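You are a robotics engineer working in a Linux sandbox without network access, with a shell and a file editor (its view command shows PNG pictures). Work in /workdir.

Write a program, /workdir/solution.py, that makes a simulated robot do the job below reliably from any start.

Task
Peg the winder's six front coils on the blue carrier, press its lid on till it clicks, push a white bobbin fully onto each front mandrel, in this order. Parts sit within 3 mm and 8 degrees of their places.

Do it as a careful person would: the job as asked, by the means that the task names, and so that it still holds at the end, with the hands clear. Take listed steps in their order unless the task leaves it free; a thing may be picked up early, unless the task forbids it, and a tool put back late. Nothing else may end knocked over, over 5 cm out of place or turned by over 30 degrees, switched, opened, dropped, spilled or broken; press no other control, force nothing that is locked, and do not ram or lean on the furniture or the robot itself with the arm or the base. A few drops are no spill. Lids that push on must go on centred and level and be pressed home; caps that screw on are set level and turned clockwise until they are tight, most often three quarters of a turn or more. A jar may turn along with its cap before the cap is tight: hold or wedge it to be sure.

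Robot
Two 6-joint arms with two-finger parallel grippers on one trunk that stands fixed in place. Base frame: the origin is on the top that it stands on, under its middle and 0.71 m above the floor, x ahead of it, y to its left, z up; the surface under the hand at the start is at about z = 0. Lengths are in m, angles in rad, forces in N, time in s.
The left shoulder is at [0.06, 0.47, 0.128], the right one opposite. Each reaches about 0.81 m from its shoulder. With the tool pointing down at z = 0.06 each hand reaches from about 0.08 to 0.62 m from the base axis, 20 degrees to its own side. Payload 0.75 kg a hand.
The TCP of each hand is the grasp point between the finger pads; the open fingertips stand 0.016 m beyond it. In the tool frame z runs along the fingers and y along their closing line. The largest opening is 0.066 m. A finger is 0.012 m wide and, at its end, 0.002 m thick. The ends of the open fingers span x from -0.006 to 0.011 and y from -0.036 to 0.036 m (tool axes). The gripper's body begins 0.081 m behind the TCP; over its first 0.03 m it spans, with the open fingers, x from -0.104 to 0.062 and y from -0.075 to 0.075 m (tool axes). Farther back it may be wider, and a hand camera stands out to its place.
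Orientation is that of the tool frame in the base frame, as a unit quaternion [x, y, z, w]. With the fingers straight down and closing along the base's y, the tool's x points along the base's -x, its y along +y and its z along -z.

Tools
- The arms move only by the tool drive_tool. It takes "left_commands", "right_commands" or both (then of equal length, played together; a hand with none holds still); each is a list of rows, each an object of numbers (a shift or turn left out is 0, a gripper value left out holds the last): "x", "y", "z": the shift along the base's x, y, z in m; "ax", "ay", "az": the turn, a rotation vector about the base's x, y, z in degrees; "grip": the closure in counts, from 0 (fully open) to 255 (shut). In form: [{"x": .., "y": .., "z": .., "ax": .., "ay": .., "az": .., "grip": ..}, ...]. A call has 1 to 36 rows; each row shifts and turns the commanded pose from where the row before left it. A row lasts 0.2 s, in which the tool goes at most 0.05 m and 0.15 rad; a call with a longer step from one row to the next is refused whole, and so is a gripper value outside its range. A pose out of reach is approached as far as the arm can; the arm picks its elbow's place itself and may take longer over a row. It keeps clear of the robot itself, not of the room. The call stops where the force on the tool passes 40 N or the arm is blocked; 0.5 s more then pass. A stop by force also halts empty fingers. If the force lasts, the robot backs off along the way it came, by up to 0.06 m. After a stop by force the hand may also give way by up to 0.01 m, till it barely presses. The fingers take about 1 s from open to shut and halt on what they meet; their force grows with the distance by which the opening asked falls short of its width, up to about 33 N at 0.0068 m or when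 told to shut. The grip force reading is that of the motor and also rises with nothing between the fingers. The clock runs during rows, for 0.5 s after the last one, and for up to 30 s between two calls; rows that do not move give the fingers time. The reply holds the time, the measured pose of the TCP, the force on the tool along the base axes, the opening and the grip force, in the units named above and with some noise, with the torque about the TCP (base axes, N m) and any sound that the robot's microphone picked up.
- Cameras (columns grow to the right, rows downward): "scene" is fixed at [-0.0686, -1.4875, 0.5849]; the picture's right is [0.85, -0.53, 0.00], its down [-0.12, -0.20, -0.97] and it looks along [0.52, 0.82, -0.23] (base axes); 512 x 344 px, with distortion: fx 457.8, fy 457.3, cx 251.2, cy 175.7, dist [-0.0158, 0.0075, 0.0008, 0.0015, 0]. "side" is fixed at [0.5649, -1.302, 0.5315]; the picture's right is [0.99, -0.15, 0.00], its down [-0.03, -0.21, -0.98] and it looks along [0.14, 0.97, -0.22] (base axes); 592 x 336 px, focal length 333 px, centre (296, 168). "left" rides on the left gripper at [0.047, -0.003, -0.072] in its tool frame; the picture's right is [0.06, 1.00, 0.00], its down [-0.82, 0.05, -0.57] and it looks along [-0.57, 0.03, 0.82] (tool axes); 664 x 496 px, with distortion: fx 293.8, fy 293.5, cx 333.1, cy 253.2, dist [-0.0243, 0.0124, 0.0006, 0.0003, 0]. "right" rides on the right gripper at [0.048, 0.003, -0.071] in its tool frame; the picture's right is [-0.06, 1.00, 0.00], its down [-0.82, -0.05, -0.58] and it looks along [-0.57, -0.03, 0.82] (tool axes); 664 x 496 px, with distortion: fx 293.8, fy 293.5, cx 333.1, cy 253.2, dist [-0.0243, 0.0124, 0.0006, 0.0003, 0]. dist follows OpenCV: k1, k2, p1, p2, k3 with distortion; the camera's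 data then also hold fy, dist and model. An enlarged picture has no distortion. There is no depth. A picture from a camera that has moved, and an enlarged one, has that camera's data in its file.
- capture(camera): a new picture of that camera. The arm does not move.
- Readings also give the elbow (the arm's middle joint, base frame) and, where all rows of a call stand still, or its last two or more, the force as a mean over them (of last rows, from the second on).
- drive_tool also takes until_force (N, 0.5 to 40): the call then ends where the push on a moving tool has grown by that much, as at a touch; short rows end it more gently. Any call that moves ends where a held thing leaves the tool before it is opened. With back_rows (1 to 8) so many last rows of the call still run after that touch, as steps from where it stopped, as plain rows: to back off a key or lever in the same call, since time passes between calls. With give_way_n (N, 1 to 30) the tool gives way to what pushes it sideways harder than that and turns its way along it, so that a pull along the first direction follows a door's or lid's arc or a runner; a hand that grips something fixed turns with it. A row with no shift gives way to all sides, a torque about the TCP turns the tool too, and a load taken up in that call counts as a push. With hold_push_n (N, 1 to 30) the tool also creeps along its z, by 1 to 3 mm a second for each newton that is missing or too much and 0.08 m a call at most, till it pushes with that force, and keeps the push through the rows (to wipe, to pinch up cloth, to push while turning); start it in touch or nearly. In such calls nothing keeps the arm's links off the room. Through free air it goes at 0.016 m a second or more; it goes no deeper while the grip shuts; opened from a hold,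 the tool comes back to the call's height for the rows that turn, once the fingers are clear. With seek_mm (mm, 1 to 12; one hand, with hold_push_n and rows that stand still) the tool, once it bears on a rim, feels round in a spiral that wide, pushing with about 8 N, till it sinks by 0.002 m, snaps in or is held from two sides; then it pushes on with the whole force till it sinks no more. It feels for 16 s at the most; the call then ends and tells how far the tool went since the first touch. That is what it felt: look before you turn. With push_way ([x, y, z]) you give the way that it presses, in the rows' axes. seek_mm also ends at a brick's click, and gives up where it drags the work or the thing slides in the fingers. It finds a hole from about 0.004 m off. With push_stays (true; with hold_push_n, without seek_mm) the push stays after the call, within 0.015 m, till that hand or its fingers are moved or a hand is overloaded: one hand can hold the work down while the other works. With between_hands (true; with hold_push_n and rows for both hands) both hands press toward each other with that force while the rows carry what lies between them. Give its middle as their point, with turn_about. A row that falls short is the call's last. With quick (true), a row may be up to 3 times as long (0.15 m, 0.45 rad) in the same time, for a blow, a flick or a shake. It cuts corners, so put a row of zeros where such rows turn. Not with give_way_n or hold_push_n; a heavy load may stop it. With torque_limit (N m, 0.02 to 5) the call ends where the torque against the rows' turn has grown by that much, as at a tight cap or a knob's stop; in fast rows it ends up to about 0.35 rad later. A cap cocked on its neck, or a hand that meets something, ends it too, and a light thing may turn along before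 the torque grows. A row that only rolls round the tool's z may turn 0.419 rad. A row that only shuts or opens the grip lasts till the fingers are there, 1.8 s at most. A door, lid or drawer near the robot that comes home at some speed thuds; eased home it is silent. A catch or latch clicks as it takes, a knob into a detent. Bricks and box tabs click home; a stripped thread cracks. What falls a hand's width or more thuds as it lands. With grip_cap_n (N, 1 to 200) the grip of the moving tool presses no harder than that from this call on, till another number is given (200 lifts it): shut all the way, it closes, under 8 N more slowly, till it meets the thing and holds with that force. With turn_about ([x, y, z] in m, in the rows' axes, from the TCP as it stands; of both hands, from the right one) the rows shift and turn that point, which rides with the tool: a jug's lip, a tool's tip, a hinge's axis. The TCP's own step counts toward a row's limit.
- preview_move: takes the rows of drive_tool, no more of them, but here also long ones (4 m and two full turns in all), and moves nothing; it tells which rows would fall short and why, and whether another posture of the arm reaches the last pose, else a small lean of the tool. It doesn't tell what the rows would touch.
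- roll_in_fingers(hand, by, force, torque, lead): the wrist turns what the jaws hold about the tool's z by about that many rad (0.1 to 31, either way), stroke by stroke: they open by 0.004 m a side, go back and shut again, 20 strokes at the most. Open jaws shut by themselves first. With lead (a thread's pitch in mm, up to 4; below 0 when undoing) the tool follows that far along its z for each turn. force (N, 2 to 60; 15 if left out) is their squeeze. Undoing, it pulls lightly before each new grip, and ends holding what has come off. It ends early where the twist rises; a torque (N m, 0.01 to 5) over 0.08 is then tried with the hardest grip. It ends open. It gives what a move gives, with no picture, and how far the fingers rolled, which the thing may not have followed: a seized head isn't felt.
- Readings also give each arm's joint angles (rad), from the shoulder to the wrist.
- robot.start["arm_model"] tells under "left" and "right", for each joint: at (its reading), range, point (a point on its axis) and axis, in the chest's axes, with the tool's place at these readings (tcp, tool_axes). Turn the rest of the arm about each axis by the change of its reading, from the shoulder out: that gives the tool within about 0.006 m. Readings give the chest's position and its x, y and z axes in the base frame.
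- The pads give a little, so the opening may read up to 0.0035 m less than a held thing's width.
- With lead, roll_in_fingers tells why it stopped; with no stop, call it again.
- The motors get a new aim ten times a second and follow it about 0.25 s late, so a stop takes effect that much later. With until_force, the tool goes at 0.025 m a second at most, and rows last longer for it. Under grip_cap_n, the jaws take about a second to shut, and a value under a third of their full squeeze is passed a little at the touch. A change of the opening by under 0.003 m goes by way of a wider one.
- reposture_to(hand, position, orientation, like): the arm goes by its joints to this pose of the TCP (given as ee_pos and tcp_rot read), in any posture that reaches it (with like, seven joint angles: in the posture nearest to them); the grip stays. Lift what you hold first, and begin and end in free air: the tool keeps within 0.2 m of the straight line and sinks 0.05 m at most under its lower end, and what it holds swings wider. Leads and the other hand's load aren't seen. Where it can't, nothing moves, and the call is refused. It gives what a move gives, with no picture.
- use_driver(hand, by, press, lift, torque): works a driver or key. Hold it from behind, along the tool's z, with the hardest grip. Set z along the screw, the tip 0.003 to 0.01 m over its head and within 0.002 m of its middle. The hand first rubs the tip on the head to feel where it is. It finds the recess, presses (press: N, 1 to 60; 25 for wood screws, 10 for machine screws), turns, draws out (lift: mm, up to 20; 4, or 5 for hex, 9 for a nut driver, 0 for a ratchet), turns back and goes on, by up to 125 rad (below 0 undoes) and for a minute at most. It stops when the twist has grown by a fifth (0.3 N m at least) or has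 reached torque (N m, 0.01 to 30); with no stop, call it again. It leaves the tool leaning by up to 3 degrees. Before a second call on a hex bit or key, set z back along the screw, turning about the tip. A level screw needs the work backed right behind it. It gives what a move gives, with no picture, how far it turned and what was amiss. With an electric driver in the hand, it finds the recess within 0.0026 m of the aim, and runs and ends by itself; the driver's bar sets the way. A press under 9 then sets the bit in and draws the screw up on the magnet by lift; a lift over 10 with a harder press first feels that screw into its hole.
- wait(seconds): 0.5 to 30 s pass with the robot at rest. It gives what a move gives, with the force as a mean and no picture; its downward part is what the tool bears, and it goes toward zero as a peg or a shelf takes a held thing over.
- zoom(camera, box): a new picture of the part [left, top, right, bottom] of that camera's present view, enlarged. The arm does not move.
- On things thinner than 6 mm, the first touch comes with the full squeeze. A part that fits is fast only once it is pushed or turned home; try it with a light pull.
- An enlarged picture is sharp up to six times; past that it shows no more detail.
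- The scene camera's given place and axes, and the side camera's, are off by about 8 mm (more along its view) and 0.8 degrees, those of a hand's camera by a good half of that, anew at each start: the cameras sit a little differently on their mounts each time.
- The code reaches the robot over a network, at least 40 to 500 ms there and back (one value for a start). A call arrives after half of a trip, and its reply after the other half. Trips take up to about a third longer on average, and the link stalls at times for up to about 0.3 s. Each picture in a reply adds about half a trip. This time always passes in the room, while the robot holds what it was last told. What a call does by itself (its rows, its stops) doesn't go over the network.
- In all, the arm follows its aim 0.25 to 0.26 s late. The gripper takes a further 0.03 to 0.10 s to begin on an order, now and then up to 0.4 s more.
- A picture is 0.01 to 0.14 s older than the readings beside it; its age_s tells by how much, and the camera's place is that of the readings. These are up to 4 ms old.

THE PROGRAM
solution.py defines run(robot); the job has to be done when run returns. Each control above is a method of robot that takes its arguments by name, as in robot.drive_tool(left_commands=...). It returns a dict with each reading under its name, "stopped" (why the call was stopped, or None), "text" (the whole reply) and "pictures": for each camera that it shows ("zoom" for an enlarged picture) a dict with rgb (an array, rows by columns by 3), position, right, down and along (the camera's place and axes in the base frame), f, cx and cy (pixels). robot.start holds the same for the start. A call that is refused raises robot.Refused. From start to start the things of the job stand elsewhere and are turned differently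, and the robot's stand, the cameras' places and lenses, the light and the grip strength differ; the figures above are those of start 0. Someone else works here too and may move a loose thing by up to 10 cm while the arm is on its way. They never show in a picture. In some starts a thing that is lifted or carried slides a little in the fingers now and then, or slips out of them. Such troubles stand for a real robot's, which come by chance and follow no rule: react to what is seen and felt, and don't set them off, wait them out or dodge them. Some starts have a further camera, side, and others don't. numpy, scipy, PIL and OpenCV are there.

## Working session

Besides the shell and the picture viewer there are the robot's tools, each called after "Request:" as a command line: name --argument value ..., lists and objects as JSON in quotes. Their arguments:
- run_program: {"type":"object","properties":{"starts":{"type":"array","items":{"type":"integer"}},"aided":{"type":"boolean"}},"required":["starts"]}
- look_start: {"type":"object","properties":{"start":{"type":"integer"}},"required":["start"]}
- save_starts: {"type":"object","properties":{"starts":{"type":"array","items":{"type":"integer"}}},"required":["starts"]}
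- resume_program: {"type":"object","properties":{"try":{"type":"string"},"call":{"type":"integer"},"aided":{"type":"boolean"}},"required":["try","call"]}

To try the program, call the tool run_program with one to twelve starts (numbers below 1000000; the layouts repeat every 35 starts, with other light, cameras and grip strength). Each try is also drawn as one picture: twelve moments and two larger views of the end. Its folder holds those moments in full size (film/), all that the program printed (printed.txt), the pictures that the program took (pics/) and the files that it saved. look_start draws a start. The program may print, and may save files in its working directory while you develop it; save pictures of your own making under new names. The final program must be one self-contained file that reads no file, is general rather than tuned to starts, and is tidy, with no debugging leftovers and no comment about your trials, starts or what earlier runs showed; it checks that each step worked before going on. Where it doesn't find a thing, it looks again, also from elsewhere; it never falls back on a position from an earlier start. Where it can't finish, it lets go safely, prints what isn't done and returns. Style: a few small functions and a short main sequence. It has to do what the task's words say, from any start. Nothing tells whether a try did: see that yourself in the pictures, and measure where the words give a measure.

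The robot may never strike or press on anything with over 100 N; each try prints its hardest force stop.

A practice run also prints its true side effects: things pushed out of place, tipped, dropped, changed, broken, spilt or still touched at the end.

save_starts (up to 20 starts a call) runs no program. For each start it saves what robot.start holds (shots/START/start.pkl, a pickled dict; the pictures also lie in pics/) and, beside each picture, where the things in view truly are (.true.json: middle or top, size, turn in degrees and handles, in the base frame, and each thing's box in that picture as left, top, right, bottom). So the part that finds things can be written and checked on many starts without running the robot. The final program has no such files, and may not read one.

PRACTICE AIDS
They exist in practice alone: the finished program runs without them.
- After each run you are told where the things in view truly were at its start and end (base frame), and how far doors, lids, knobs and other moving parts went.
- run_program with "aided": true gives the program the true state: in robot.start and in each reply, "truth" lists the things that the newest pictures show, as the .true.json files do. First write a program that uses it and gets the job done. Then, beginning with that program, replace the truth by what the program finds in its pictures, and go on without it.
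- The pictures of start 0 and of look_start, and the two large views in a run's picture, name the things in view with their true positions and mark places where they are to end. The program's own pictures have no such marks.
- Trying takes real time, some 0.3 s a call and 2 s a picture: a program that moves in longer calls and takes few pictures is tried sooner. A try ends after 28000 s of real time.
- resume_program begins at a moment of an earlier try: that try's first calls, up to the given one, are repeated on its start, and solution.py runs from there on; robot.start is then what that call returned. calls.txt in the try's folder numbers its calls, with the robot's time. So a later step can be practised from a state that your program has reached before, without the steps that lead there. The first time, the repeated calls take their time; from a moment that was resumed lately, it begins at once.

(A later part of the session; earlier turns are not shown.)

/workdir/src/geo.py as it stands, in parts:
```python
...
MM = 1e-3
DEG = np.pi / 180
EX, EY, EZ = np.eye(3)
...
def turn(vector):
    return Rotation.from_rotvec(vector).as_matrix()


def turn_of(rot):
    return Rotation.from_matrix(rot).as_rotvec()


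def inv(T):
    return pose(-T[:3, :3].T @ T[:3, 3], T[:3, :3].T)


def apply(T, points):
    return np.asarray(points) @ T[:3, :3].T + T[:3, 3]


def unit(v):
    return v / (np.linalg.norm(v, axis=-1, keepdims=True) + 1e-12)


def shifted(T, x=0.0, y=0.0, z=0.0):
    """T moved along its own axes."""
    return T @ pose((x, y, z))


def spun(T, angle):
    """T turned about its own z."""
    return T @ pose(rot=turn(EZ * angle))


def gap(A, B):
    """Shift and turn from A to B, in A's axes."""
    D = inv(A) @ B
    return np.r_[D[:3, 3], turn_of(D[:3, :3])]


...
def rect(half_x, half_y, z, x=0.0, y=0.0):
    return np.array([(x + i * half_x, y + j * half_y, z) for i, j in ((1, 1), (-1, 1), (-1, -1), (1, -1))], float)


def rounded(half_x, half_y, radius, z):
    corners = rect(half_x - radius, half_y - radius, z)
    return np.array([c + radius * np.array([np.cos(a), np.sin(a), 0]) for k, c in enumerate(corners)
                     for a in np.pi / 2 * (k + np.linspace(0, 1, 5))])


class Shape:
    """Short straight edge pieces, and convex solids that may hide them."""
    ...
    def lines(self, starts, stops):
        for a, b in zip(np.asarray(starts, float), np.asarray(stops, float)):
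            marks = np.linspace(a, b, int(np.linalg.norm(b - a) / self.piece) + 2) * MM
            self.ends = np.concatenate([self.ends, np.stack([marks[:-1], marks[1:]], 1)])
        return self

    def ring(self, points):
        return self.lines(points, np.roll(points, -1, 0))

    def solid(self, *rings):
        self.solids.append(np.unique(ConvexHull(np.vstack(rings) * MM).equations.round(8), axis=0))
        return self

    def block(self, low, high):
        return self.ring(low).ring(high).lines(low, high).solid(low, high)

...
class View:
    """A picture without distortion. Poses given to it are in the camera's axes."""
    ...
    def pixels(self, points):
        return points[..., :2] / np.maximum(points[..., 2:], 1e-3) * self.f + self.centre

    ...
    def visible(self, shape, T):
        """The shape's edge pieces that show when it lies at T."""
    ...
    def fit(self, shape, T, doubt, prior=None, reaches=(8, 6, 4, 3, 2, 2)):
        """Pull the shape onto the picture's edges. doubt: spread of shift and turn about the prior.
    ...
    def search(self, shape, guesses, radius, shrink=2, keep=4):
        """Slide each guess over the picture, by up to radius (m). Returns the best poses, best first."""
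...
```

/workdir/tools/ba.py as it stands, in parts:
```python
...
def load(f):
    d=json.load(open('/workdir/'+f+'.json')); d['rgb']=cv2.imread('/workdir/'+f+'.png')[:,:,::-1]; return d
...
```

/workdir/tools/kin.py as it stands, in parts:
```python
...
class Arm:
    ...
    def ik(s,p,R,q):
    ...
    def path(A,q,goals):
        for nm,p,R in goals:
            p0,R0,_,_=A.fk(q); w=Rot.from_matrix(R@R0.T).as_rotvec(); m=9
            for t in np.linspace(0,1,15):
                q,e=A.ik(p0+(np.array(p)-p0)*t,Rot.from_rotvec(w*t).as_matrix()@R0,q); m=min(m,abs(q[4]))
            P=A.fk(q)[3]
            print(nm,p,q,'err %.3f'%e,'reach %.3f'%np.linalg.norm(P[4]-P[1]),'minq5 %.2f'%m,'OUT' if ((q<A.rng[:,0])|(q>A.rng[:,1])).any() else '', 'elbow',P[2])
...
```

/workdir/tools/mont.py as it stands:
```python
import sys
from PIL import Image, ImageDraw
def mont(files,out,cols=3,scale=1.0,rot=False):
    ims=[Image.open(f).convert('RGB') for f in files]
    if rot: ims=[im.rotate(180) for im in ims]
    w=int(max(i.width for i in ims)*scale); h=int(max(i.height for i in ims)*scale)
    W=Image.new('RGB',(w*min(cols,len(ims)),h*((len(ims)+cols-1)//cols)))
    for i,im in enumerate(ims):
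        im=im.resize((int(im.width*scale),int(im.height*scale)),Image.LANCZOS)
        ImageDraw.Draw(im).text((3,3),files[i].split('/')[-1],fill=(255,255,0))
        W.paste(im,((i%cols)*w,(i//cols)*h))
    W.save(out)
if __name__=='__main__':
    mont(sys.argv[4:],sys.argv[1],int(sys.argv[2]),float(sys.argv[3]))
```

```bash
cd /workdir && cat > src/models.py <<'E'
from geo import *


def part_shape():
    """A coil or bobbin: origin amid the outer face, z into the hole, y along the metal strip."""
    face = rounded(12, 13, 8.5, 0)
    shape = Shape(3.1).ring(face).solid(face, face + EZ).ring(face + 18 * EZ)
    return shape.ring(rect(5.35, 11.9, -0.06)).ring(rect(4.2, 4.2, -0.06)).solid(rect(5, 5, 1), rect(5, 5, 18))


def carrier_shape():
    """Origin under its middle, z up, y along its length."""
    shape = Shape(5).ring(rect(44.3, 70.3, 4.3)).ring(rect(45, 71, 0.5)).solid(rect(45, 71, 0), rect(44.5, 70.5, 4.3))
    deck = rect(39.8, 65.6, 5), rect(39.8, 65.6, 8), rect(38.3, 64, 11)
    shape.ring(deck[0]).ring(deck[1]).ring(deck[2]).solid(*deck)
    for x, y in PEGS:
        neck, tip = rect(3.7, 3.7, 23.5, x, y), rect(2.45, 2.45, 26, x, y)
        shape.block(rect(3.7, 3.7, 11, x, y), neck).ring(tip).solid(neck, tip)
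    return shape


def finger_shape(width):
    """The edges of both fingers: origin between their tips, in the tool's axes."""
    shape = Shape(3)
    for side in np.array([(1, 1, 1), (1, -1, 1)]):
        half = width / MM / 2 - 0.12
        near, far, outer = np.array([(4.78, half, 0), (-4.78, half, 0), (4.78, half + 2.8, 0)])
        shape.lines(np.array([near, far, outer]) * side,
                    np.array([far, far + (-8.8, 2.4, -25), outer + (5.35, 9.7, -25)]) * side)
    return shape


def finger_blocks(width):
    """The room that the fingers take up."""
    shape = Shape(3)
    for side in np.array([(1, 1, 1), (1, -1, 1)]):
        half = width / MM / 2
        shape.solid(rect(4.8, 1.4, 0, 0, half + 1.4) * side, rect(22, 11, -50, 0, half + 12) * side)
    return shape


PEGS = [(x, y) for x in (21, -21) for y in (44, 0, -44)]
PART, CARRIER = part_shape(), carrier_shape()
E
cat > src/hand.py <<'E'
from models import *

JOINTS = [0, 1, 3, 4, 5, 6]
DEAD_BAND = np.array([4, 6, 6, 3, 2, 3]) * 1e-3
TIPS = pose((0.0025, 0, 0.016))


def twist(A, B):
    """Shift and turn from A to B, in the base's axes."""
    return np.r_[B[:3, 3] - A[:3, 3], turn_of(B[:3, :3] @ A[:3, :3].T)]


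def camera_pose(picture):
    u, _, v = np.linalg.svd(np.c_[picture["right"], picture["down"], picture["along"]])
    return pose(picture["position"], u @ v)


class Hand:
    """An arm with its gripper and camera. Its pose is that of the point between the fingertips."""

    def __init__(self, robot, name):
        self.robot, self.name = robot, name
        self.model = robot.start["arm_model"][name]
        self.lean, self.slack, self.heard = np.eye(3), np.zeros(6), ""
        self.note(robot.start)
        self.mount = inv(self.tcp) @ camera_pose(robot.start["pictures"][name])
        self.eye = inv(TIPS) @ self.mount

    def note(self, reply):
        value = lambda key: np.array(reply[f"{self.name}_{key}"], float)
        self.tcp = pose(value("ee_pos"), Rotation.from_quat(value("tcp_rot")).as_matrix())
        self.angles, self.force = value("joint angles"), value("wrist_force")
        self.width, self.stopped = float(value("width")), reply["stopped"]
        self.heard += reply["text"]

    @property
    def pose(self):
        read = self.tcp @ TIPS
        return pose(read[:3, 3], self.lean @ read[:3, :3])

    @property
    def camera(self):
        return self.pose @ self.eye

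    def tcp_for(self, target):
        return pose(target[:3, 3], self.lean.T @ target[:3, :3]) @ inv(TIPS)

    def jacobian(self):
        T, columns = np.eye(4), []
        for k in JOINTS:
            point, axis = apply(T, self.model["point"][k]), T[:3, :3] @ unit(np.array(self.model["axis"][k]))
            rot = turn(axis * (self.angles[k] - self.model["at"][k]))
            T = pose(point - rot @ point, rot) @ T
            columns.append((point, axis))
        tcp = apply(T, self.model["tcp"])
        return np.array([np.r_[np.cross(axis, tcp - point), axis] for point, axis in columns]).T

    def in_joints(self, step):
        J = self.jacobian()
        return np.linalg.solve(J.T @ J + 1e-5 * np.eye(6), J.T @ step)

    def drive(self, steps, grip=None, **options):
        rows = [dict(zip(("x", "y", "z", "ax", "ay", "az"), map(float, np.r_[s[:3], s[3:] / DEG]))) for s in steps]
        if grip is not None:
            rows[0]["grip"] = float(np.clip(255 * (1 - grip / 0.066), 0, 255))
        self.note(self.robot.drive_tool(**{f"{self.name}_commands": rows}, **options))

    def grip(self, width, **options):
        self.drive([np.zeros(6)], grip=width, **options)

    def travel(self, *targets, stride=0.035, **options):
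        """Through the targets, in straight lines."""
        steps, here = [], self.tcp
        for target in map(self.tcp_for, targets):
            way = twist(here, target)
            count = int(max(np.linalg.norm(way[:3]) / stride, np.linalg.norm(way[3:]) / 0.13)) + 1
            steps, here = steps + [way / count] * count, target
        for first in range(0, len(steps), 36):
            self.drive(steps[first:first + 36], **options)
            if self.stopped:
                break
        self.slack = DEAD_BAND * np.sign(self.in_joints(steps[-1]))

    def nudge(self, target, stride=0.01, **options):
        """A short move that makes up for the friction of joints that turn back."""
        before, way = self.tcp, twist(self.tcp, self.tcp_for(target))
        wanted = self.in_joints(way)
        sign = np.sign(wanted) * (np.abs(wanted) > 6e-4)
        extra = sign * np.maximum(DEAD_BAND - sign * self.slack, 0)
        count = int(max(np.linalg.norm(way[:3]) / stride, np.linalg.norm(way[3:]) / 0.08)) + 1
        self.drive([self.jacobian() @ extra + way / count] + [way / count] * (count - 1), **options)
        went = self.in_joints(twist(before, self.tcp))
        self.slack = np.where(np.abs(went) > 2e-3, DEAD_BAND * np.sign(went), self.slack + wanted + extra - went)

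    def settle(self, target, within=0.5 * MM, tries=8):
        """Nudge the hand till it reads the target. Returns the distance that is left."""
        for _ in range(tries):
            miss = twist(self.pose, target)
            if np.linalg.norm(miss[:3]) < within and np.linalg.norm(miss[3:]) < 20 * within:
                break
            self.nudge(target)
        return np.linalg.norm(twist(self.pose, target)[:3])

    def view(self, middle=None, span=0.0):
        """A picture of the hand's camera; with a middle, enlarged to about that span (m) around it."""
        if middle is None:
            picture = self.robot.capture(camera=self.name)["pictures"][self.name]
        else:
            lens, seen = self.robot.start["pictures"][self.name], apply(inv(self.camera), middle)
            size = np.array(lens["rgb"].shape[1::-1])
            half = size / 2 * np.clip(span * lens["f"] / seen[2] / size[1], 0.17, 0.95)
            spot = np.clip(seen[:2] / seen[2] * lens["f"] + (lens["cx"], lens["cy"]), half, size - half)
            box = [int(v) for v in np.r_[spot - half, spot + half]]
            picture = self.robot.zoom(camera=self.name, box=box)["pictures"]["zoom"]
        self.tcp = camera_pose(picture) @ inv(self.mount)
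        view = View(picture)
        view.blockers = [(finger_blocks(self.width), inv(self.eye))]
        return view

    def find_fingers(self):
        """Learn where the camera sits, as seen from the fingertips."""
        view, shape, guess = self.view(self.pose[:3, 3], 0.065), finger_shape(self.width), inv(self.eye)
        view.blockers = []
        guesses = [pose(guess[:3, 3] * k, guess[:3, :3]) for k in np.arange(0.86, 1.15, 0.015)]
        fits = [view.fit(shape, T, np.r_[[0.01] * 3, [0.004] * 3]) for T in view.search(shape, guesses, 0.015)]
        T, share = max(fits, key=lambda fit: fit[1])
        self.eye = inv(T)
        return share

    def locate(self, view, shape, guess, radius, tilt=3 * DEG, spins=(0,)):
        """Find a shape near its guessed pose. Returns its pose and the share of its edges that showed."""
        T = inv(self.camera) @ guess
        depths = 1 + np.arange(-radius, radius * 1.01, 0.04 * T[2, 3]) / T[2, 3]
        guesses = [spun(pose(T[:3, 3] * k, T[:3, :3]), a) for k in depths for a in spins]
        doubt = np.r_[[0.01] * 3, [tilt] * 2, 5 * DEG]
        fits = [view.fit(shape, T, doubt) for T in view.search(shape, guesses, radius, shrink=3)]
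        T, share = max(fits, key=lambda fit: fit[1], default=(T, 0))
        return self.camera @ T, share

    def level(self, seen, known):
        """Correct the hand's lean so that a thing seen with these axes gets the known ones."""
        fix = known @ seen[:3, :3].T
        self.lean = fix @ self.lean
        tips = self.pose[:3, 3]
        return pose(tips + fix @ (seen[:3, 3] - tips), known)
E
cat > tools/rec.py <<'E'
"""dev only: logging proxy round the robot"""
import sys,pickle,re,numpy as np,cv2,os,traceback
sys.path[:0]=['/workdir/src','/workdir/tools']
np.set_printoptions(precision=1,suppress=True,linewidth=190)
from geo import *
SKIP=('left_','right_','time_s','chest','left joints','right joints')
class Rec:
    def __init__(s,robot,verbose=True):
        s.r=robot; s.start=robot.start; s.Refused=robot.Refused; s.log=[]; s.n=0; s.verbose=verbose; s.truth={}; s.tag=''
        s.last=robot.start
    def __getattr__(s,name):
        f=getattr(s.r,name)
        def call(**kw):
            rep=f(**kw); s.n+=1
            e=dict(n=s.n,name=name,kw=kw,tag=s.tag,r={k:v for k,v in rep.items() if k!='pictures'})
            if name in('capture','zoom'):
                e.update(kind='pic',pic=list(rep['pictures'].values())[0],r={k:v for k,v in s.last.items() if k!='pictures'},truth=rep.get('truth'))
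            else:
                e['kind']='move'
                if 'time_s' in rep: s.last=rep
                if s.verbose and 'time_s' in rep:
                    h='left' if 'left_commands' in kw or kw.get('hand')=='left' else 'right'
                    extra=[l for l in rep['text'].split('\n') if not l.startswith(SKIP)]
                    print(s.n,s.tag,h[0],'t',rep['time_s'],np.array(rep[h+'_ee_pos'])*1e3,'F',np.array(rep[h+'_wrist_force']),'w %.1f'%(rep[h+'_width']*1e3),rep[h+'_grip_force'],rep['stopped'] or '',extra or '')
            s.log.append(e); return rep
        return call
    def save(s): pickle.dump(dict(start=s.start,log=s.log),open('log.pkl','wb'))
def draw(v,shape,T,im=None,col=(0,255,0)):
    im=v.rgb.copy() if im is None else im
    for a,b in v.pixels(apply(T,v.visible(shape,T))):
        m=(a+b)/2; h=(b-a)*.25
        cv2.line(im,tuple(np.rint((m-h)*16).astype(int)),tuple(np.rint((m+h)*16).astype(int)),col,1,cv2.LINE_AA,4)
    return im
def keep(name,im): cv2.imwrite(name+'.jpg',im[:,:,::-1],[cv2.IMWRITE_JPEG_QUALITY,92])
def mmdeg(g): return g*np.r_[[1e3]*3,[1/DEG]*3]
def tool(tilt,yaw=0,roll=0): return turn(EZ*yaw*DEG)@turn(EY*(180-tilt)*DEG)@turn(EZ*roll*DEG)
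def truth(robot,name): return [t for t in (robot.start['truth']['things'] if isinstance(robot.start['truth'],dict) else robot.start['truth']) if t['name']==name]
def guarded(main):
    def run(robot):
        R=Rec(robot)
        try: main(R)
        except Exception: traceback.print_exc(file=sys.stdout)
        R.save()
    return run
E
cat > solution.py <<'E'
import sys; sys.path.insert(0,'/workdir/tools')
from rec import *
from hand import *
def main(R):
    h=Hand(R,'right'); nom=h.eye.copy()
    cs=[t['centre'] for t in truth(R,'wound coil') if t['centre'][0]<.5]
    c=np.array(sorted(cs,key=lambda c:c[1])[1]); AX=tool(90)
    P=pose(c-EX*.0095,AX)
    h.travel(pose([.27,c[1],.3],tool(45)),shifted(P,z=-.04),grip=.04)
    print('fingers',h.find_fingers(),mmdeg(gap(nom,h.eye)))
    def look(tag,rad):
        nonlocal P
        v=h.view(P[:3,3],.04+2*rad); S,sh=h.locate(v,PART,P,rad,spins=np.array([-3,0,3])*DEG if rad>.006 else (0,))
        keep(tag,draw(v,PART,inv(h.camera)@S)); old=P
        P=h.level(S,AX); print(tag,'share %.2f'%sh,mmdeg(gap(old,S)),'lean',turn_of(h.lean)/DEG,P[:3,3]*1e3)
    look('a',.02)
    R.tag='s1'; print(h.settle(shifted(P,z=-.015))*1e3); look('b',.005)
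    R.tag='s2'; print(h.settle(shifted(P,z=-.004))*1e3); look('c',.005)
    R.tag='in'; print(h.settle(shifted(P,z=.011))*1e3); look('d',.005)
    R.tag='grip'; h.grip(0); look('e',.005); print('in hand',mmdeg(gap(h.pose,P)))
    H=inv(h.pose)@P; P0=P
    R.tag='pull'
    for i in range(8): h.drive([np.r_[-.004,0,0,0,0,0]]+[np.zeros(6)]*2)
    for k in range(3):
        v=h.view(P0[:3,3],.06); S,sh=h.locate(v,PART,h.pose@H,.006); keep('f%d'%k,draw(v,PART,inv(h.camera)@S)); print(sh,'slip',mmdeg(gap(h.pose@H,S)))
        h.travel(shifted(h.pose,z=-.015))
    h.view()
    for d in ([0,0,.035],[0,.03,0],[0,0,-.07]):
        h.travel(pose(d)@h.pose); h.view(P0[:3,3]+EX*.01,.04)
    R.zoom(camera='scene',box=[120,170,220,240]); R.zoom(camera='side',box=[180,100,330,200])
run=guarded(main)
E
```

```text
(no output)
```

Request:
run_program --starts '[0]' --aided true

```text
start 0: the program ran to its end; ended at 49 s after 49 calls; force stops 0; side effects: coil a5 is still touched; picture: runs/010_start0/film.png
truly, at the start (base frame, m): blue coil carrier middle [0.235, 0.048, 0.013], turned -88.0 degrees; wound coil middle [0.398, 0.074, 0.227], turned -90.0 degrees; wound coil middle [0.398, -0.026, 0.227], turned -90.0 degrees; wound coil middle [0.398, -0.126, 0.227], turned -90.0 degrees; wound coil middle [0.398, -0.226, 0.227], turned -90.0 degrees; wound coil middle [0.398, -0.326, 0.227], turned -90.0 degrees; wound coil middle [0.398, -0.426, 0.227], turned -90.0 degrees; clear carrier lid middle [0.233, -0.118, 0.024], turned -101.0 degrees; wound coil middle [0.635, 0.074, 0.297], turned -90.0 degrees; wound coil middle [0.635, -0.026, 0.297], turned -90.0 degrees; wound coil middle [0.635, -0.126, 0.297], turned -90.0 degrees; wound coil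 middle [0.635, -0.226, 0.297], turned -90.0 degrees; wound coil middle [0.635, -0.326, 0.297], turned -90.0 degrees; wound coil middle [0.635, -0.426, 0.297], turned -90.0 degrees; white bobbin middle [0.26, -0.381, 0.019], turned -91.0 degrees; white bobbin middle [0.259, -0.425, 0.019], turned -91.0 degrees
truly, at the end (base frame, m): blue coil carrier middle [0.235, 0.048, 0.013], turned -88.0 degrees; wound coil middle [0.398, 0.074, 0.227], turned -90.0 degrees; wound coil middle [0.398, -0.026, 0.227], turned -90.0 degrees; wound coil middle [0.398, -0.126, 0.227], turned -90.0 degrees; wound coil middle [0.398, -0.226, 0.227], turned -90.0 degrees; wound coil middle [0.32, -0.297, 0.193], turned -90.0 degrees; wound coil middle [0.398, -0.426, 0.227], turned -90.0 degrees; clear carrier lid middle [0.233, -0.118, 0.024], turned -101.0 degrees; wound coil middle [0.635, 0.074, 0.297], turned -90.0 degrees; wound coil middle [0.635, -0.026, 0.297], turned -90.0 degrees; wound coil middle [0.635, -0.126, 0.297], turned -90.0 degrees; wound coil middle [0.635, -0.226, 0.297], turned -90.0 degrees; wound coil middle [0.635, -0.326, 0.297], turned -90.0 degrees; wound coil middle [0.635, -0.426, 0.297], turned -90.0 degrees; white bobbin middle [0.26, -0.381, 0.019], turned -91.0 degrees; white bobbin middle [0.259, -0.425, 0.019], turned -91.0 degrees
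 12.1 [ 364.4 -327.2  235.7] F [-0.6  1.5  1.3] w 39.9 0.2  
11 s1 r t 13.2 [ 363.2 -328.5  236.7] F [1.3 1.6 1.2] w 39.9 0.1  
1.7631163886524568
b share 0.83 [ 0.5  0.3 -0.9 -0.1  0.2 -0. ] lean [-0.5  0.1  0.5] [ 392.8 -327.2  232.6]
13 s2 r t 15.1 [ 373.  -326.4  233.3] F [-2.3 -1.7 -1.3] w 39.9 0.0  
14 s2 r t 16.1 [ 373. -327.  235.] F [-1.5  0.2 -2.1] w 39.9 0.1  
0.27320328380323805
c share 0.83 [ 0.2 -0.2 -0.2 -0.1  0.3 -0.1] lean [-0.4 -0.2  0.3] [ 392.5 -327.4  232.4]
16 in r t 17.8 [ 388.  -327.3  236.1] F [-3.6 -1.7  0.2] w 39.9 0.0  
17 in r t 18.7 [ 388.2 -325.4  237.3] F [0.9 1.  2.2] w 39.9 0.0  
18 in r t 19.7 [ 387.3 -328.4  233.7] F [1.9 0.4 0.9] w 39.9 0.0  
19 in r t 20.7 [ 386.4 -327.9  233.7] F [ 0.1 -0.4 -2.2] w 39.9 0.0  
20 in r t 21.7 [ 387.9 -326.5  234.7] F [-1.2 -0.6 -1.1] w 39.9 0.1  
21 in r t 22.6 [ 388.2 -326.7  236.4] F [ 0.5 -0.5  1.1] w 39.9 0.1  
22 in r t 23.8 [ 387.3 -326.3  235.2] F [1.7 1.5 0.2] w 39.9 0.1  
23 in r t 24.8 [ 387.9 -327.6  234.3] F [0.8 0.7 2.7] w 39.9 0.0  
0.8452493917866675
d share 0.85 [ 0.3  0.1 -0.1  0.1  0.1  0. ] lean [-0.5 -0.4  0.4] [ 392.4 -327.4  232.1]
25 grip r t 26.5 [ 387.6 -327.   233.9] F [2.1 1.2 1.9] w 23.6 32.4  
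e share 0.90 [-1.   0.2  0.9 -0.9  0.2 -0.6] lean [ 0.1 -0.6 -0.5] [ 393.4 -327.   233. ]
in hand [-2.1 -0.  -9.5 -0.8  0.2 -0.2]
27 pull r t 28.4 [ 386.5 -327.1  233.7] F [9.8 4.4 0.9] w 23.6 33.4  
28 pull r t 29.8 [ 384.  -327.1  234.5] F [16.5  6.3  0.4] w 23.6 32.7  
29 pull r t 31.1 [ 380.4 -327.3  235. ] F [16.8  6.8  0.6] w 23.6 33.0  
30 pull r t 32.5 [ 375.7 -327.3  235.1] F [16.6  6.9 -0.4] w 23.6 32.7  
31 pull r t 33.9 [ 368.4 -329.   232.1] F [ 1.9  2.3 -1.3] w 23.6 32.7  
32 pull r t 35.2 [ 364.3 -328.1  232. ] F [2.3 2.8 0.1] w 23.6 33.4  
33 pull r t 36.6 [ 360.3 -328.   232.4] F [1.8 1.8 0. ] w 23.6 32.7  
34 pull r t 38.0 [ 356.4 -327.6  232.4] F [2.2 2.4 0.4] w 23.6 33.0  
0.8695652173913043 slip [ 0.   0.  -0.1 -0.1 -0.   0. ]
36 pull r t 39.5 [ 341.9 -326.2  232.9] F [ 1.2  2.  -0.3] w 23.6 32.9  
0.875 slip [ 0.7  0.1 -1.3 -0.2  1.1 -0. ]
38 pull r t 41.0 [ 326.2 -326.5  233.9] F [2.3 1.9 0.2] w 23.6 32.1  
0.8292682926829268 slip [ 0.2  0.1 -0.4  0.  -0.3  0.1]
40 pull r t 42.7 [ 312.3 -327.2  234.4] F [ 2.   2.4 -0.6] w 23.6 33.3  
42 pull r t 44.3 [ 310.6 -330.   261.8] F [ 0.2 -0.5 -2.6] w 23.6 32.9  
44 pull r t 45.6 [ 309.3 -300.9  264.4] F [-0.7 -2.3 -0.2] w 23.6 33.0  
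46 pull r t 47.2 [ 310.1 -297.5  201.2] F [0.2 0.3 1.4] w 23.6 32.8
```

```bash
cd /workdir && head -20 runs/010_start0/printed.txt; ls runs/010_start0/pics | grep png | tr '\n' ' '; cd runs/010_start0; python ../../tools/mont.py /tmp/a.png 4 0.6 a.jpg d.jpg e.jpg f0.jpg f2.jpg pics/041_right.png pics/043_zoom.png pics/045_zoom.png pics/047_zoom.png pics/048_zoom.png pics/049_zoom.png
```

```text
1  r t 3.5 [ 331.8 -326.   231.1] F [-0.5  0.5  3. ] w 39.9 0.0  
fingers 1.0 [-2.8  3.7  4.  -0.  -0.2  0. ]
a share 0.92 [-6.3 -2.   5.1  0.5 -0.3  0.5] lean [-0.5  0.3  0.5] [ 393.7 -327.5  233. ]
4 s1 r t 6.2 [ 362.2 -327.6  233.6] F [-2.  -1.3 -0.4] w 39.9 0.0  
5 s1 r t 7.2 [ 363.2 -325.9  236.2] F [-1.5 -0.8 -2. ] w 39.9 0.0  
6 s1 r t 8.2 [ 362.9 -328.5  236.5] F [ 1.7  2.9 -0.1] w 39.9 0.1  
7 s1 r t 9.2 [ 361.6 -328.7  234.3] F [-2.5 -3.2 -0.2] w 39.9 0.1  
8 s1 r t 10.1 [ 362.3 -325.5  234.3] F [-1.4 -1.8 -0.4] w 39.9 0.1  
9 s1 r t 11.1 [ 362.2 -326.1  236.8] F [0.5 2.7 0.2] w 39.9 0.1  
10 s1 r t 12.1 [ 364.4 -327.2  235.7] F [-0.6  1.5  1.3] w 39.9 0.2  
11 s1 r t 13.2 [ 363.2 -328.5  236.7] F [1.3 1.6 1.2] w 39.9 0.1  
1.7631163886524568
b share 0.83 [ 0.5  0.3 -0.9 -0.1  0.2 -0. ] lean [-0.5  0.1  0.5] [ 392.8 -327.2  232.6]
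13 s2 r t 15.1 [ 373.  -326.4  233.3] F [-2.3 -1.7 -1.3] w 39.9 0.0  
14 s2 r t 16.1 [ 373. -327.  235.] F [-1.5  0.2 -2.1] w 39.9 0.1  
0.27320328380323805
c share 0.83 [ 0.2 -0.2 -0.2 -0.1  0.3 -0.1] lean [-0.4 -0.2  0.3] [ 392.5 -327.4  232.4]
16 in r t 17.8 [ 388.  -327.3  236.1] F [-3.6 -1.7  0.2] w 39.9 0.0  
17 in r t 18.7 [ 388.2 -325.4  237.3] F [0.9 1.  2.2] w 39.9 0.0  
18 in r t 19.7 [ 387.3 -328.4  233.7] F [1.9 0.4 0.9] w 39.9 0.0  
000_left.png 000_right.png 000_scene.png 000_side.png 002_zoom.png 003_zoom.png 014_zoom.png 017_zoom.png 028_zoom.png 030_zoom.png 041_zoom.png 043_zoom.png 046_zoom.png 048_right.png 050_zoom.png 052_zoom.png 055_zoom.png 056_zoom.png 057_zoom.png Traceback (most recent call last):
  File "/workdir/runs/010_start0/../../tools/mont.py", line 14, in <module>
    mont(sys.argv[4:],sys.argv[1],int(sys.argv[2]),float(sys.argv[3]))
    ~~~~^^^^^^^^^^^^^^^^^^^^^^^^^^^^^^^^^^^^^^^^^^^^^^^^^^^^^^^^^^^^^^
  File "/workdir/runs/010_start0/../../tools/mont.py", line 4, in mont
    ims=[Image.open(f).convert('RGB') for f in files]
         ~~~~~~~~~~^^^
    fp = builtins.open(filename, "rb")
FileNotFoundError: [Errno 2] No such file or directory: 'pics/041_right.png'
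```

View /tmp/a.png

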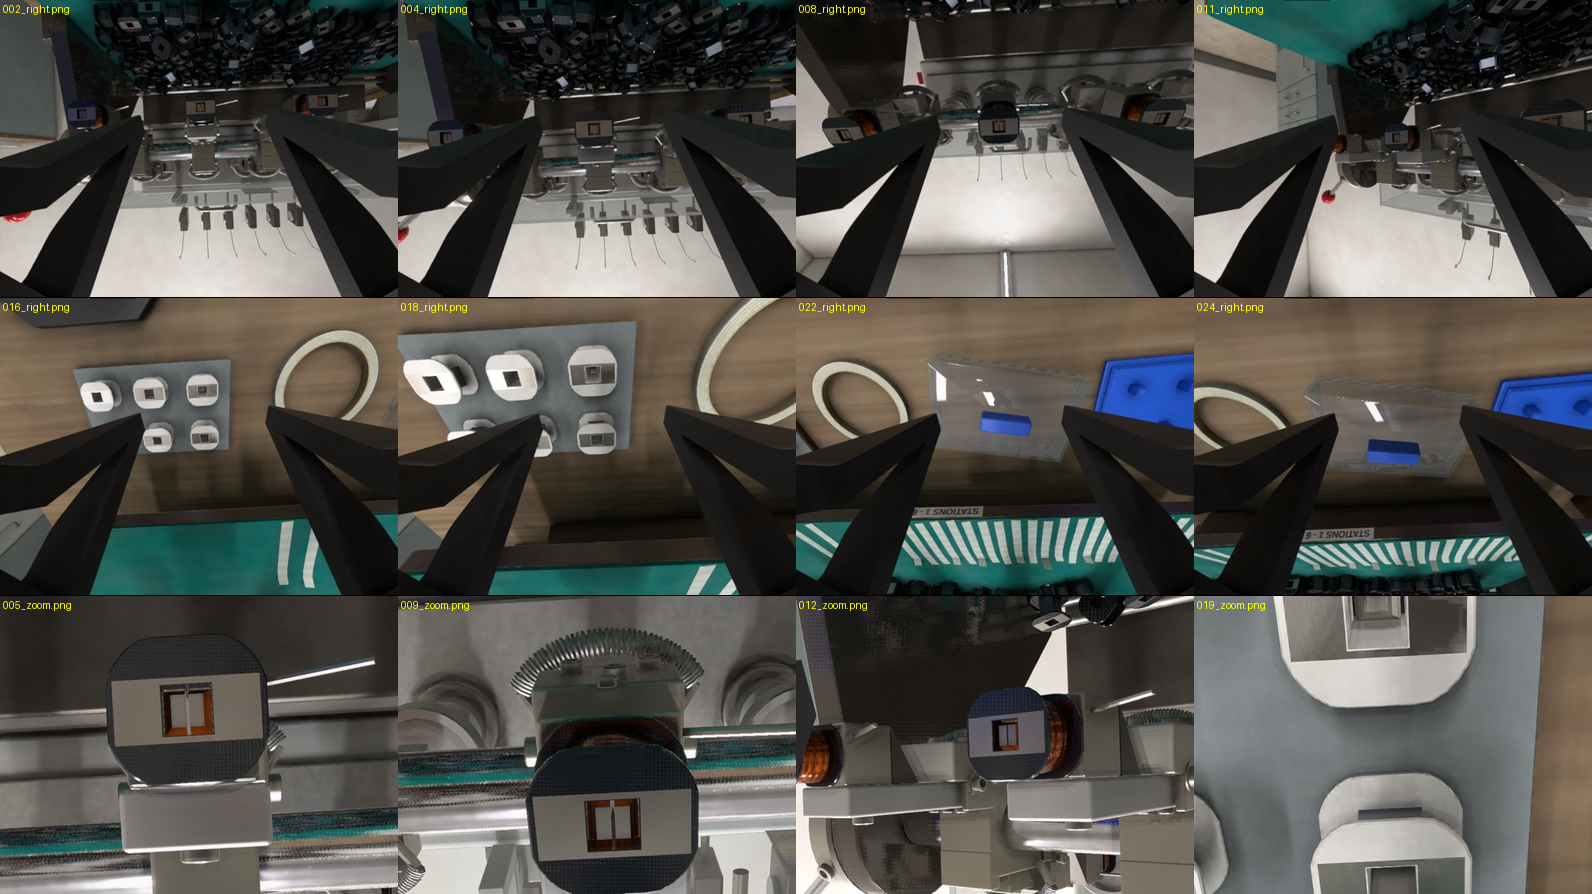

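```bash
cd /workdir/runs/010_start0; python ../../tools/mont.py /tmp/a.png 4 0.6 a.jpg d.jpg e.jpg f0.jpg f2.jpg pics/048_right.png pics/050_zoom.png pics/052_zoom.png pics/055_zoom.png pics/056_zoom.png pics/057_zoom.png; cat calls.txt | cut -c1-150 | head -30
```

```text
1 3.5 s drive_tool
2 3.8 s zoom
3 4.3 s zoom
4 6.2 s drive_tool
5 7.2 s drive_tool
6 8.2 s drive_tool
7 9.2 s drive_tool
8 10.1 s drive_tool
9 11.1 s drive_tool
10 12.1 s drive_tool
11 13.2 s drive_tool
12 13.4 s zoom
13 15.1 s drive_tool
14 16.1 s drive_tool
15 16.3 s zoom
16 17.8 s drive_tool
17 18.7 s drive_tool
18 19.7 s drive_tool
19 20.7 s drive_tool
20 21.7 s drive_tool
21 22.6 s drive_tool
22 23.8 s drive_tool
23 24.8 s drive_tool
24 25.1 s zoom
25 26.5 s drive_tool
26 26.8 s zoom
27 28.4 s drive_tool
28 29.8 s drive_tool
29 31.1 s drive_tool
30 32.5 s drive_tool
```

View /tmp/a.png

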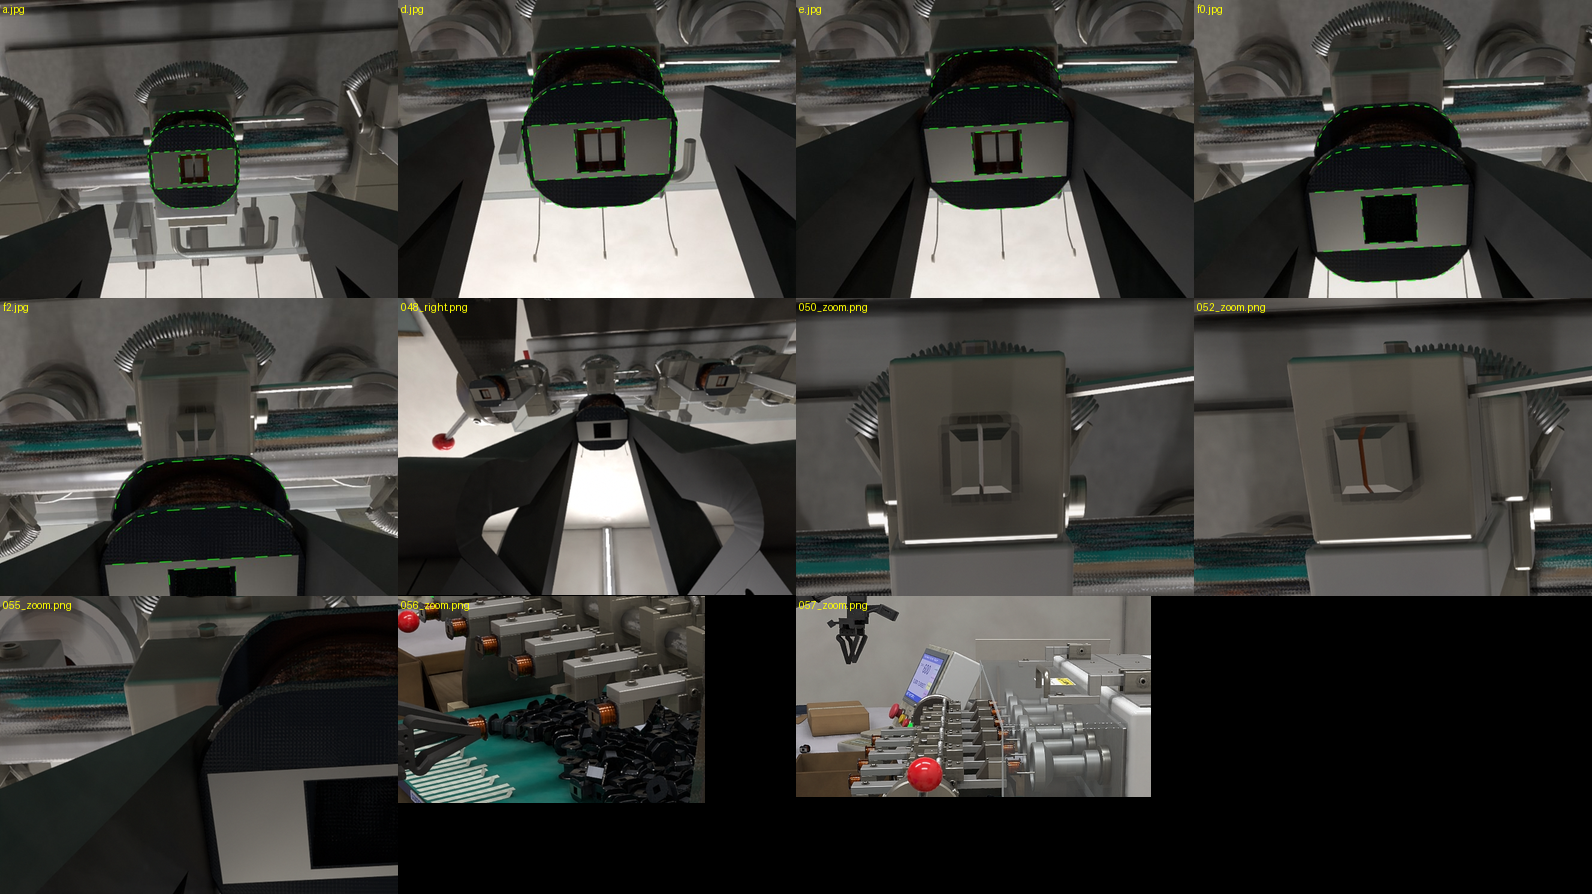

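```bash
cd /workdir && cat > /tmp/jj.py <<'E'
import sys; sys.path.insert(0,'/workdir/tools')
from rec import *
from hand import *
from kin import Arm
D=pickle.load(open(f'/workdir/runs/{sys.argv[1]}/log.pkl','rb')); n=sys.argv[2]
class R: start=D['start']
h=Hand(R,n); A=Arm(D['start']['arm_model'][n]); cmd=h.tcp.copy(); q=h.angles[JOINTS]; pc=pm=q
for e in D['log']:
    if e['kind']!='move' or n+'_commands' not in e['kw']: continue
    for r in e['kw'][n+'_commands']:
        cmd=pose(cmd[:3,3]+[r.get(k,0) for k in 'xyz'],turn(np.array([r.get(k,0) for k in('ax','ay','az')])*DEG)@cmd[:3,:3])
    h.note(e['r']); qm=A.ik(h.tcp[:3,3],h.tcp[:3,:3],h.angles[JOINTS])[0]; qc=A.ik(cmd[:3,3],cmd[:3,:3],qm)[0]
    print(e['n'],e['tag'],'dc',(qc-pc)*1e3,'dm',(qm-pm)*1e3,'off',(qc-qm)*1e3,'ik-read',(qm-h.angles[JOINTS])*1e3); pc,pm=qc,qm
print(qm, h.tcp)
print([e['r']['right_tcp_rot'] for e in D['log'][:2]], [e['pic']['along'].tolist()+e['pic']['position'].tolist() for e in D['log'] if e['kind']=='pic'][:2])
E
python /tmp/jj.py 010_start0 right
```

```text
1  dc [  642.3  -129.3  1290.7 -1889.   -808.8  1887.9] dm [  644.6  -138.4  1290.1 -1886.1  -812.3  1878.3] off [-2.3  9.1  0.6 -3.   3.4  9.7] ik-read [ 2.6  3.6 -0.9 -0.1  4.7  1.3]
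4 s1 dc [-151.5   56.   -72.6 -103.5  -99.4   50.4] dm [-151.6   59.4  -52.7 -111.7  -93.4   50.5] off [ -2.1   5.8 -19.3   5.2  -2.5   9.6] ik-read [ 1.   2.   0.4  0.2  1.3 -0.2]
5 s1 dc [ -1.9 -14.5  -3.5  -1.7  -2.3   4. ] dm [-0.8 -1.  -8.2 -1.  -4.3  7.1] off [ -3.2  -7.7 -14.6   4.6  -0.5   6.5] ik-read [ 0.1  1.   1.2 -0.8  1.   1.9]
6 s1 dc [-1.3 -2.4 17.2 -0.9  5.7 -9.4] dm [ -8.2  -5.   10.1 -16.4   1.8   4.2] off [ 3.7 -5.1 -7.5 20.1  3.5 -7.1] ik-read [1.  1.  0.3 0.8 2.7 1.1]
7 s1 dc [ 14.5  15.1 -17.2  21.2   0.2 -13.4] dm [ 12.7  -0.4  -4.9  34.5   1.9 -16.6] off [  5.5  10.4 -19.8   6.8   1.7  -3.9] ik-read [-0.3 -1.4  0.3  1.4 -0.3 -1.6]
8 s1 dc [-13.3   3.3  -0.2 -24.4  -5.8  14.9] dm [  1.7  10.1  -2.8 -12.9   2.4   0.2] off [ -9.5   3.7 -17.2  -4.6  -6.5  10.7] ik-read [ 1.4 -0.4 -0.5  2.4  2.1 -3.3]
9 s1 dc [ -7.6 -18.6  14.5  -5.8  -8.5   8.8] dm [-3.3 -8.4  0.5 -5.7 -3.4 13. ] off [-13.8  -6.6  -3.2  -4.8 -11.6   6.6] ik-read [ 0.1 -1.8  0.   0.7 -0.3  0.7]
10 s1 dc [ -4.   13.8   2.1  -0.2  -0.6 -10.3] dm [-13.7   3.2  -0.2 -10.2 -10.2   1.4] off [-4.1  4.  -0.9  5.2 -2.  -5.1] ik-read [ 0.5  1.4 -0.1 -2.5  1.5  2. ]
11 s1 dc [ 17.6 -13.5   2.2  16.   13.4  -5.6] dm [  3.9  -7.4   1.4   9.3   3.1 -10.4] off [ 9.6 -2.1 -0.1 12.   8.3 -0.2] ik-read [ 0.4  1.  -0.8  1.8 -0.4 -1.4]
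13 s2 dc [-50.9  40.3 -38.4 -41.5 -38.   26.9] dm [-38.3  34.6 -17.5 -37.1 -24.7  24.8] off [ -3.    3.6 -21.    7.5  -4.9   1.8] ik-read [ 0.1  0.6 -0.2 -0.3  0.9  0.4]
14 s2 dc [ -0.7 -18.1  -1.2   8.5  -1.9  -8.1] dm [-2.  -9.2 -2.6  6.  -8.8 -3.6] off [ -1.7  -5.3 -19.6  10.1   1.9  -2.7] ik-read [ 0.1 -1.6  0.2 -0.3 -1.9 -1.2]
16 in dc [-63.7  44.  -30.  -61.7 -44.5  30. ] dm [-62.2  31.4 -30.7 -53.1 -41.4  20.3] off [ -3.2   7.3 -18.8   1.4  -1.2   7. ] ik-read [-1.1  0.8  1.5 -0.4 -0.2  2.2]
17 in dc [ 8.7  0.8 15.1 -1.5  4.7  4.1] dm [ -0.    0.9  -1.  -11.7  -1.4   8.6] off [ 5.6  7.3 -2.7 11.6  4.8  2.5] ik-read [-1.1 -0.4 -1.5 -0.1  0.4 -1.2]
18 in dc [  0.8   0.2   4.   16.1   2.2 -10.2] dm [-0.1  1.   7.5 10.7  4.2  2.4] off [  6.5   6.5  -6.2  17.    2.9 -10.1] ik-read [ 0.8  0.6  1.  -1.4  2.6  1.2]
19 in dc [  0.9 -11.4 -15.5  -0.7  -5.7 -12.7] dm [  7.2  -1.   -1.6  12.1   3.2 -16.5] off [  0.2  -3.9 -20.1   4.1  -6.1  -6.3] ik-read [ 0.9 -0.4 -0.6 -0.2  0.8 -0.3]
20 in dc [-13.9   0.2  -1.9 -18.3  -9.2  15.8] dm [ -7.8  -1.1  -3.4 -13.1 -13.9   4.4] off [ -5.9  -2.6 -18.5  -1.1  -1.4   5.1] ik-read [0.2 0.5 0.9 0.7 0.9 1.1]
21 in dc [ 9.5 11.8 13.9  0.4 12.5  5. ] dm [ 1.1  5.1 -0.7 -7.2 15.3  8.4] off [ 2.5  4.  -4.   6.5 -4.2  1.6] ik-read [ 1.3 -0.3  0.3  0.5  0.2 -1.4]
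22 in dc [  0.4 -15.9   2.3  13.8 -10.5  -9.4] dm [ -0.1  -9.2   1.9   7.1 -17.9  -2. ] off [ 3.  -2.7 -3.6 13.3  3.2 -5.8] ik-read [ 1.2 -0.5  0.2  0.6  0.3 -1.4]
23 in dc [ 0.5 17.3  0.4  0.4 15.2 -1. ] dm [ 1.   9.6 -0.5  2.9 15.8 -0.2] off [ 2.5  5.  -2.8 10.8  2.6 -6.6] ik-read [ 2.2  2.  -0.3  1.5  2.1 -1.6]
25 grip dc [ 0. -0. -0.  0.  0. -0.] dm [ 0.3 -1.   1.4 -2.5 -3.4 -2.7] off [ 2.2  6.  -4.2 13.3  6.  -3.9] ik-read [ 0.5 -1.  -0.9  2.9  0.7 -0.3]
27 pull dc [15.7 -9.5  8.1 14.2  9.7 -7.9] dm [ 5.9  1.1  2.5  3.7  9.6 -1.9] off [12.  -4.6  1.5 23.8  6.1 -9.8] ik-read [ 1.4  2.1  1.6 -2.4  3.3  3.7]
28 pull dc [16.1 -9.5  7.9 14.4 10.  -8. ] dm [ 11.8  -7.    2.4  14.8   7.4 -10.7] off [16.3 -7.1  7.1 23.3  8.8 -7. ] ik-read [ 1.2  2.1  1.  -1.5  3.6  2. ]
29 pull dc [16.5 -9.4  7.8 14.6 10.4 -8. ] dm [ 12.9 -13.3   6.4  15.3   2.3 -14.1] off [19.9 -3.2  8.4 22.7 16.9 -1. ] ik-read [ 0.  -0.1  0.4  1.7 -1.  -1.1]
30 pull dc [17.  -9.3  7.6 14.9 10.8 -8.1] dm [ 18.5 -10.4  10.6  12.1  13.7  -7. ] off [18.4 -2.   5.3 25.4 14.  -2.1] ik-read [-0.4 -0.6 -0.  -0.1 -1.3 -1.1]
31 pull dc [17.4 -9.2  7.4 15.1 11.2 -8.1] dm [ 28.5 -15.3  18.   32.4  17.3  -8.5] off [ 7.3  4.1 -5.3  8.1  7.9 -1.8] ik-read [ 0.1  0.2  1.  -0.8 -0.  -1.5]
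32 pull dc [17.9 -9.   7.2 15.3 11.6 -8.1] dm [21.4 -6.2  5.4 17.7 14.3 -8.4] off [ 3.8  1.3 -3.5  5.7  5.1 -1.5] ik-read [ 2.5 -1.1  1.3  1.   0.3 -3. ]
33 pull dc [18.4 -8.9  6.9 15.5 12.  -8.1] dm [ 18.7 -10.    6.   16.8  11.4 -10.4] off [ 3.4  2.4 -2.6  4.4  5.7  0.8] ik-read [ 0.2 -2.1  0.3  0.8 -0.3 -0.4]
34 pull dc [18.8 -8.7  6.7 15.6 12.5 -8.1] dm [19.7 -7.3  5.6 16.2 13.2 -8.1] off [ 2.6  0.9 -1.4  3.8  5.   0.8] ik-read [-0.1 -0.4 -1.1  1.  -1.1 -1.5]
36 pull dc [ 75.9 -30.2  22.3  60.7  51.7 -29.9] dm [ 75.  -27.2  20.6  55.5  51.2 -27.1] off [ 3.5 -2.   0.3  9.   5.6 -2. ] ik-read [-0.1  1.4  0.5  0.5  1.1  0.4]
38 pull dc [ 82.5 -26.8  19.   62.1  58.6 -27.4] dm [ 84.7 -32.9  20.2  64.6  59.5 -33.1] off [ 1.4  4.2 -0.9  6.5  4.7  3.7] ik-read [-0.5  0.5  0.7 -0.9 -0.4  0.3]
40 pull dc [ 88.8 -22.5  15.3  62.9  65.3 -23.6] dm [ 81.5 -23.7  15.   59.2  62.5 -24.6] off [ 8.8  5.3 -0.6 10.2  7.5  4.6] ik-read [ 1.   0.8 -1.3 -1.7  1.1  0.7]
42 pull dc [  -0.  -102.7  -76.4   49.1  -31.1 -183.1] dm [   3.7 -101.3  -52.5   49.3  -29.6 -174.4] off [  5.1   3.9 -24.5  10.1   6.   -4. ] ik-read [-1.3 -0.5  0.2 -0.4 -2.5  0.3]
44 pull dc [ 54.1 119.1 -77.7  17.9  52.2  35.6] dm [ 61.8 110.6 -78.7  22.8  58.6  22.4] off [ -2.5  12.4 -23.5   5.1  -0.5   9.2] ik-read [ 1.4  1.1 -1.4  1.4  2.1  1.7]
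46 pull dc [ -0.  227.8 123.1 -72.5  59.3 353.3] dm [  2.6 224.8  98.4 -60.6  60.3 344. ] off [-5.1 15.4  1.2 -6.7 -1.5 18.4] ik-read [ 2.   0.9 -1.1  3.8  2.4 -1.3]
[ 1.3 -0.2  2.7 -1.8  1.4  2.5] [[-0.   0.   1.   0.3]
 [ 0.   1.  -0.  -0.3]
 [-1.   0.  -0.   0.2]
 [ 0.   0.   0.   1. ]]
[[-0.001, 0.707, 0.001, 0.707], [-0.001, 0.707, 0.001, 0.707]] [[0.8156, -0.0267, 0.5779, 0.2606, -0.3226, 0.1829], [0.8155, -0.0263, 0.5781, 0.2606, -0.3227, 0.1828]]
```

```bash
cd /workdir && cat > solution.py <<'E'
import sys; sys.path.insert(0,'/workdir/tools')
from rec import *
from hand import *
def main(R):
    R.verbose=False
    h=Hand(R,'right')
    h.travel(pose([.27,-.326,.3],tool(45)),pose([.35,-.326,.227],tool(90)),grip=.04)
    S=lambda x=0,y=0,z=0: np.r_[x,y,z,0,0,0]*1e-3
    for i in range(8):
        R.tag='-'; h.drive([S(x=-15)]); R.tag='A'; h.drive([S(x=7.5)]*2)
    for i in range(8):
        R.tag='-'; h.drive([S(x=-15)]); R.tag='D'; h.drive([S(x=1.5)]*10)
    R.tag='B'
    for i in range(20): h.drive([S(y=.3)])
    R.tag='B2'
    for i in range(15): h.drive([S(y=-.3)])
    R.tag='C'
    for i in range(15): h.drive([S(z=.5)])
    R.tag='Z'
    for i in range(5): h.drive([S()])
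run=guarded(main)
E
cat >> /tmp/jj.py <<'E'
E
sed -i "s/print(e\['n'\],e\['tag'\],'dc'.*; pc,pm=qc,qm/e['tag']=='-' or print(e['n'],e['tag'],'cart',mmdeg(twist(cmd,h.tcp)),'dc',(qc-pc)*1e3,'dm',(h.angles[JOINTS]-pm)*1e3,'off',(qc-h.angles[JOINTS])*1e3); pc,pm=qc,h.angles[JOINTS]/" /tmp/jj.py; sed -i '$d' /tmp/jj.py; sed -i '$d' /tmp/jj.py; tail -3 /tmp/jj.py
```

```text
        cmd=pose(cmd[:3,3]+[r.get(k,0) for k in 'xyz'],turn(np.array([r.get(k,0) for k in('ax','ay','az')])*DEG)@cmd[:3,:3])
    h.note(e['r']); qm=A.ik(h.tcp[:3,3],h.tcp[:3,:3],h.angles[JOINTS])[0]; qc=A.ik(cmd[:3,3],cmd[:3,:3],qm)[0]
    e['tag']=='-' or print(e['n'],e['tag'],'cart',mmdeg(twist(cmd,h.tcp)),'dc',(qc-pc)*1e3,'dm',(h.angles[JOINTS]-pm)*1e3,'off',(qc-h.angles[JOINTS])*1e3); pc,pm=qc,h.angles[JOINTS]
```

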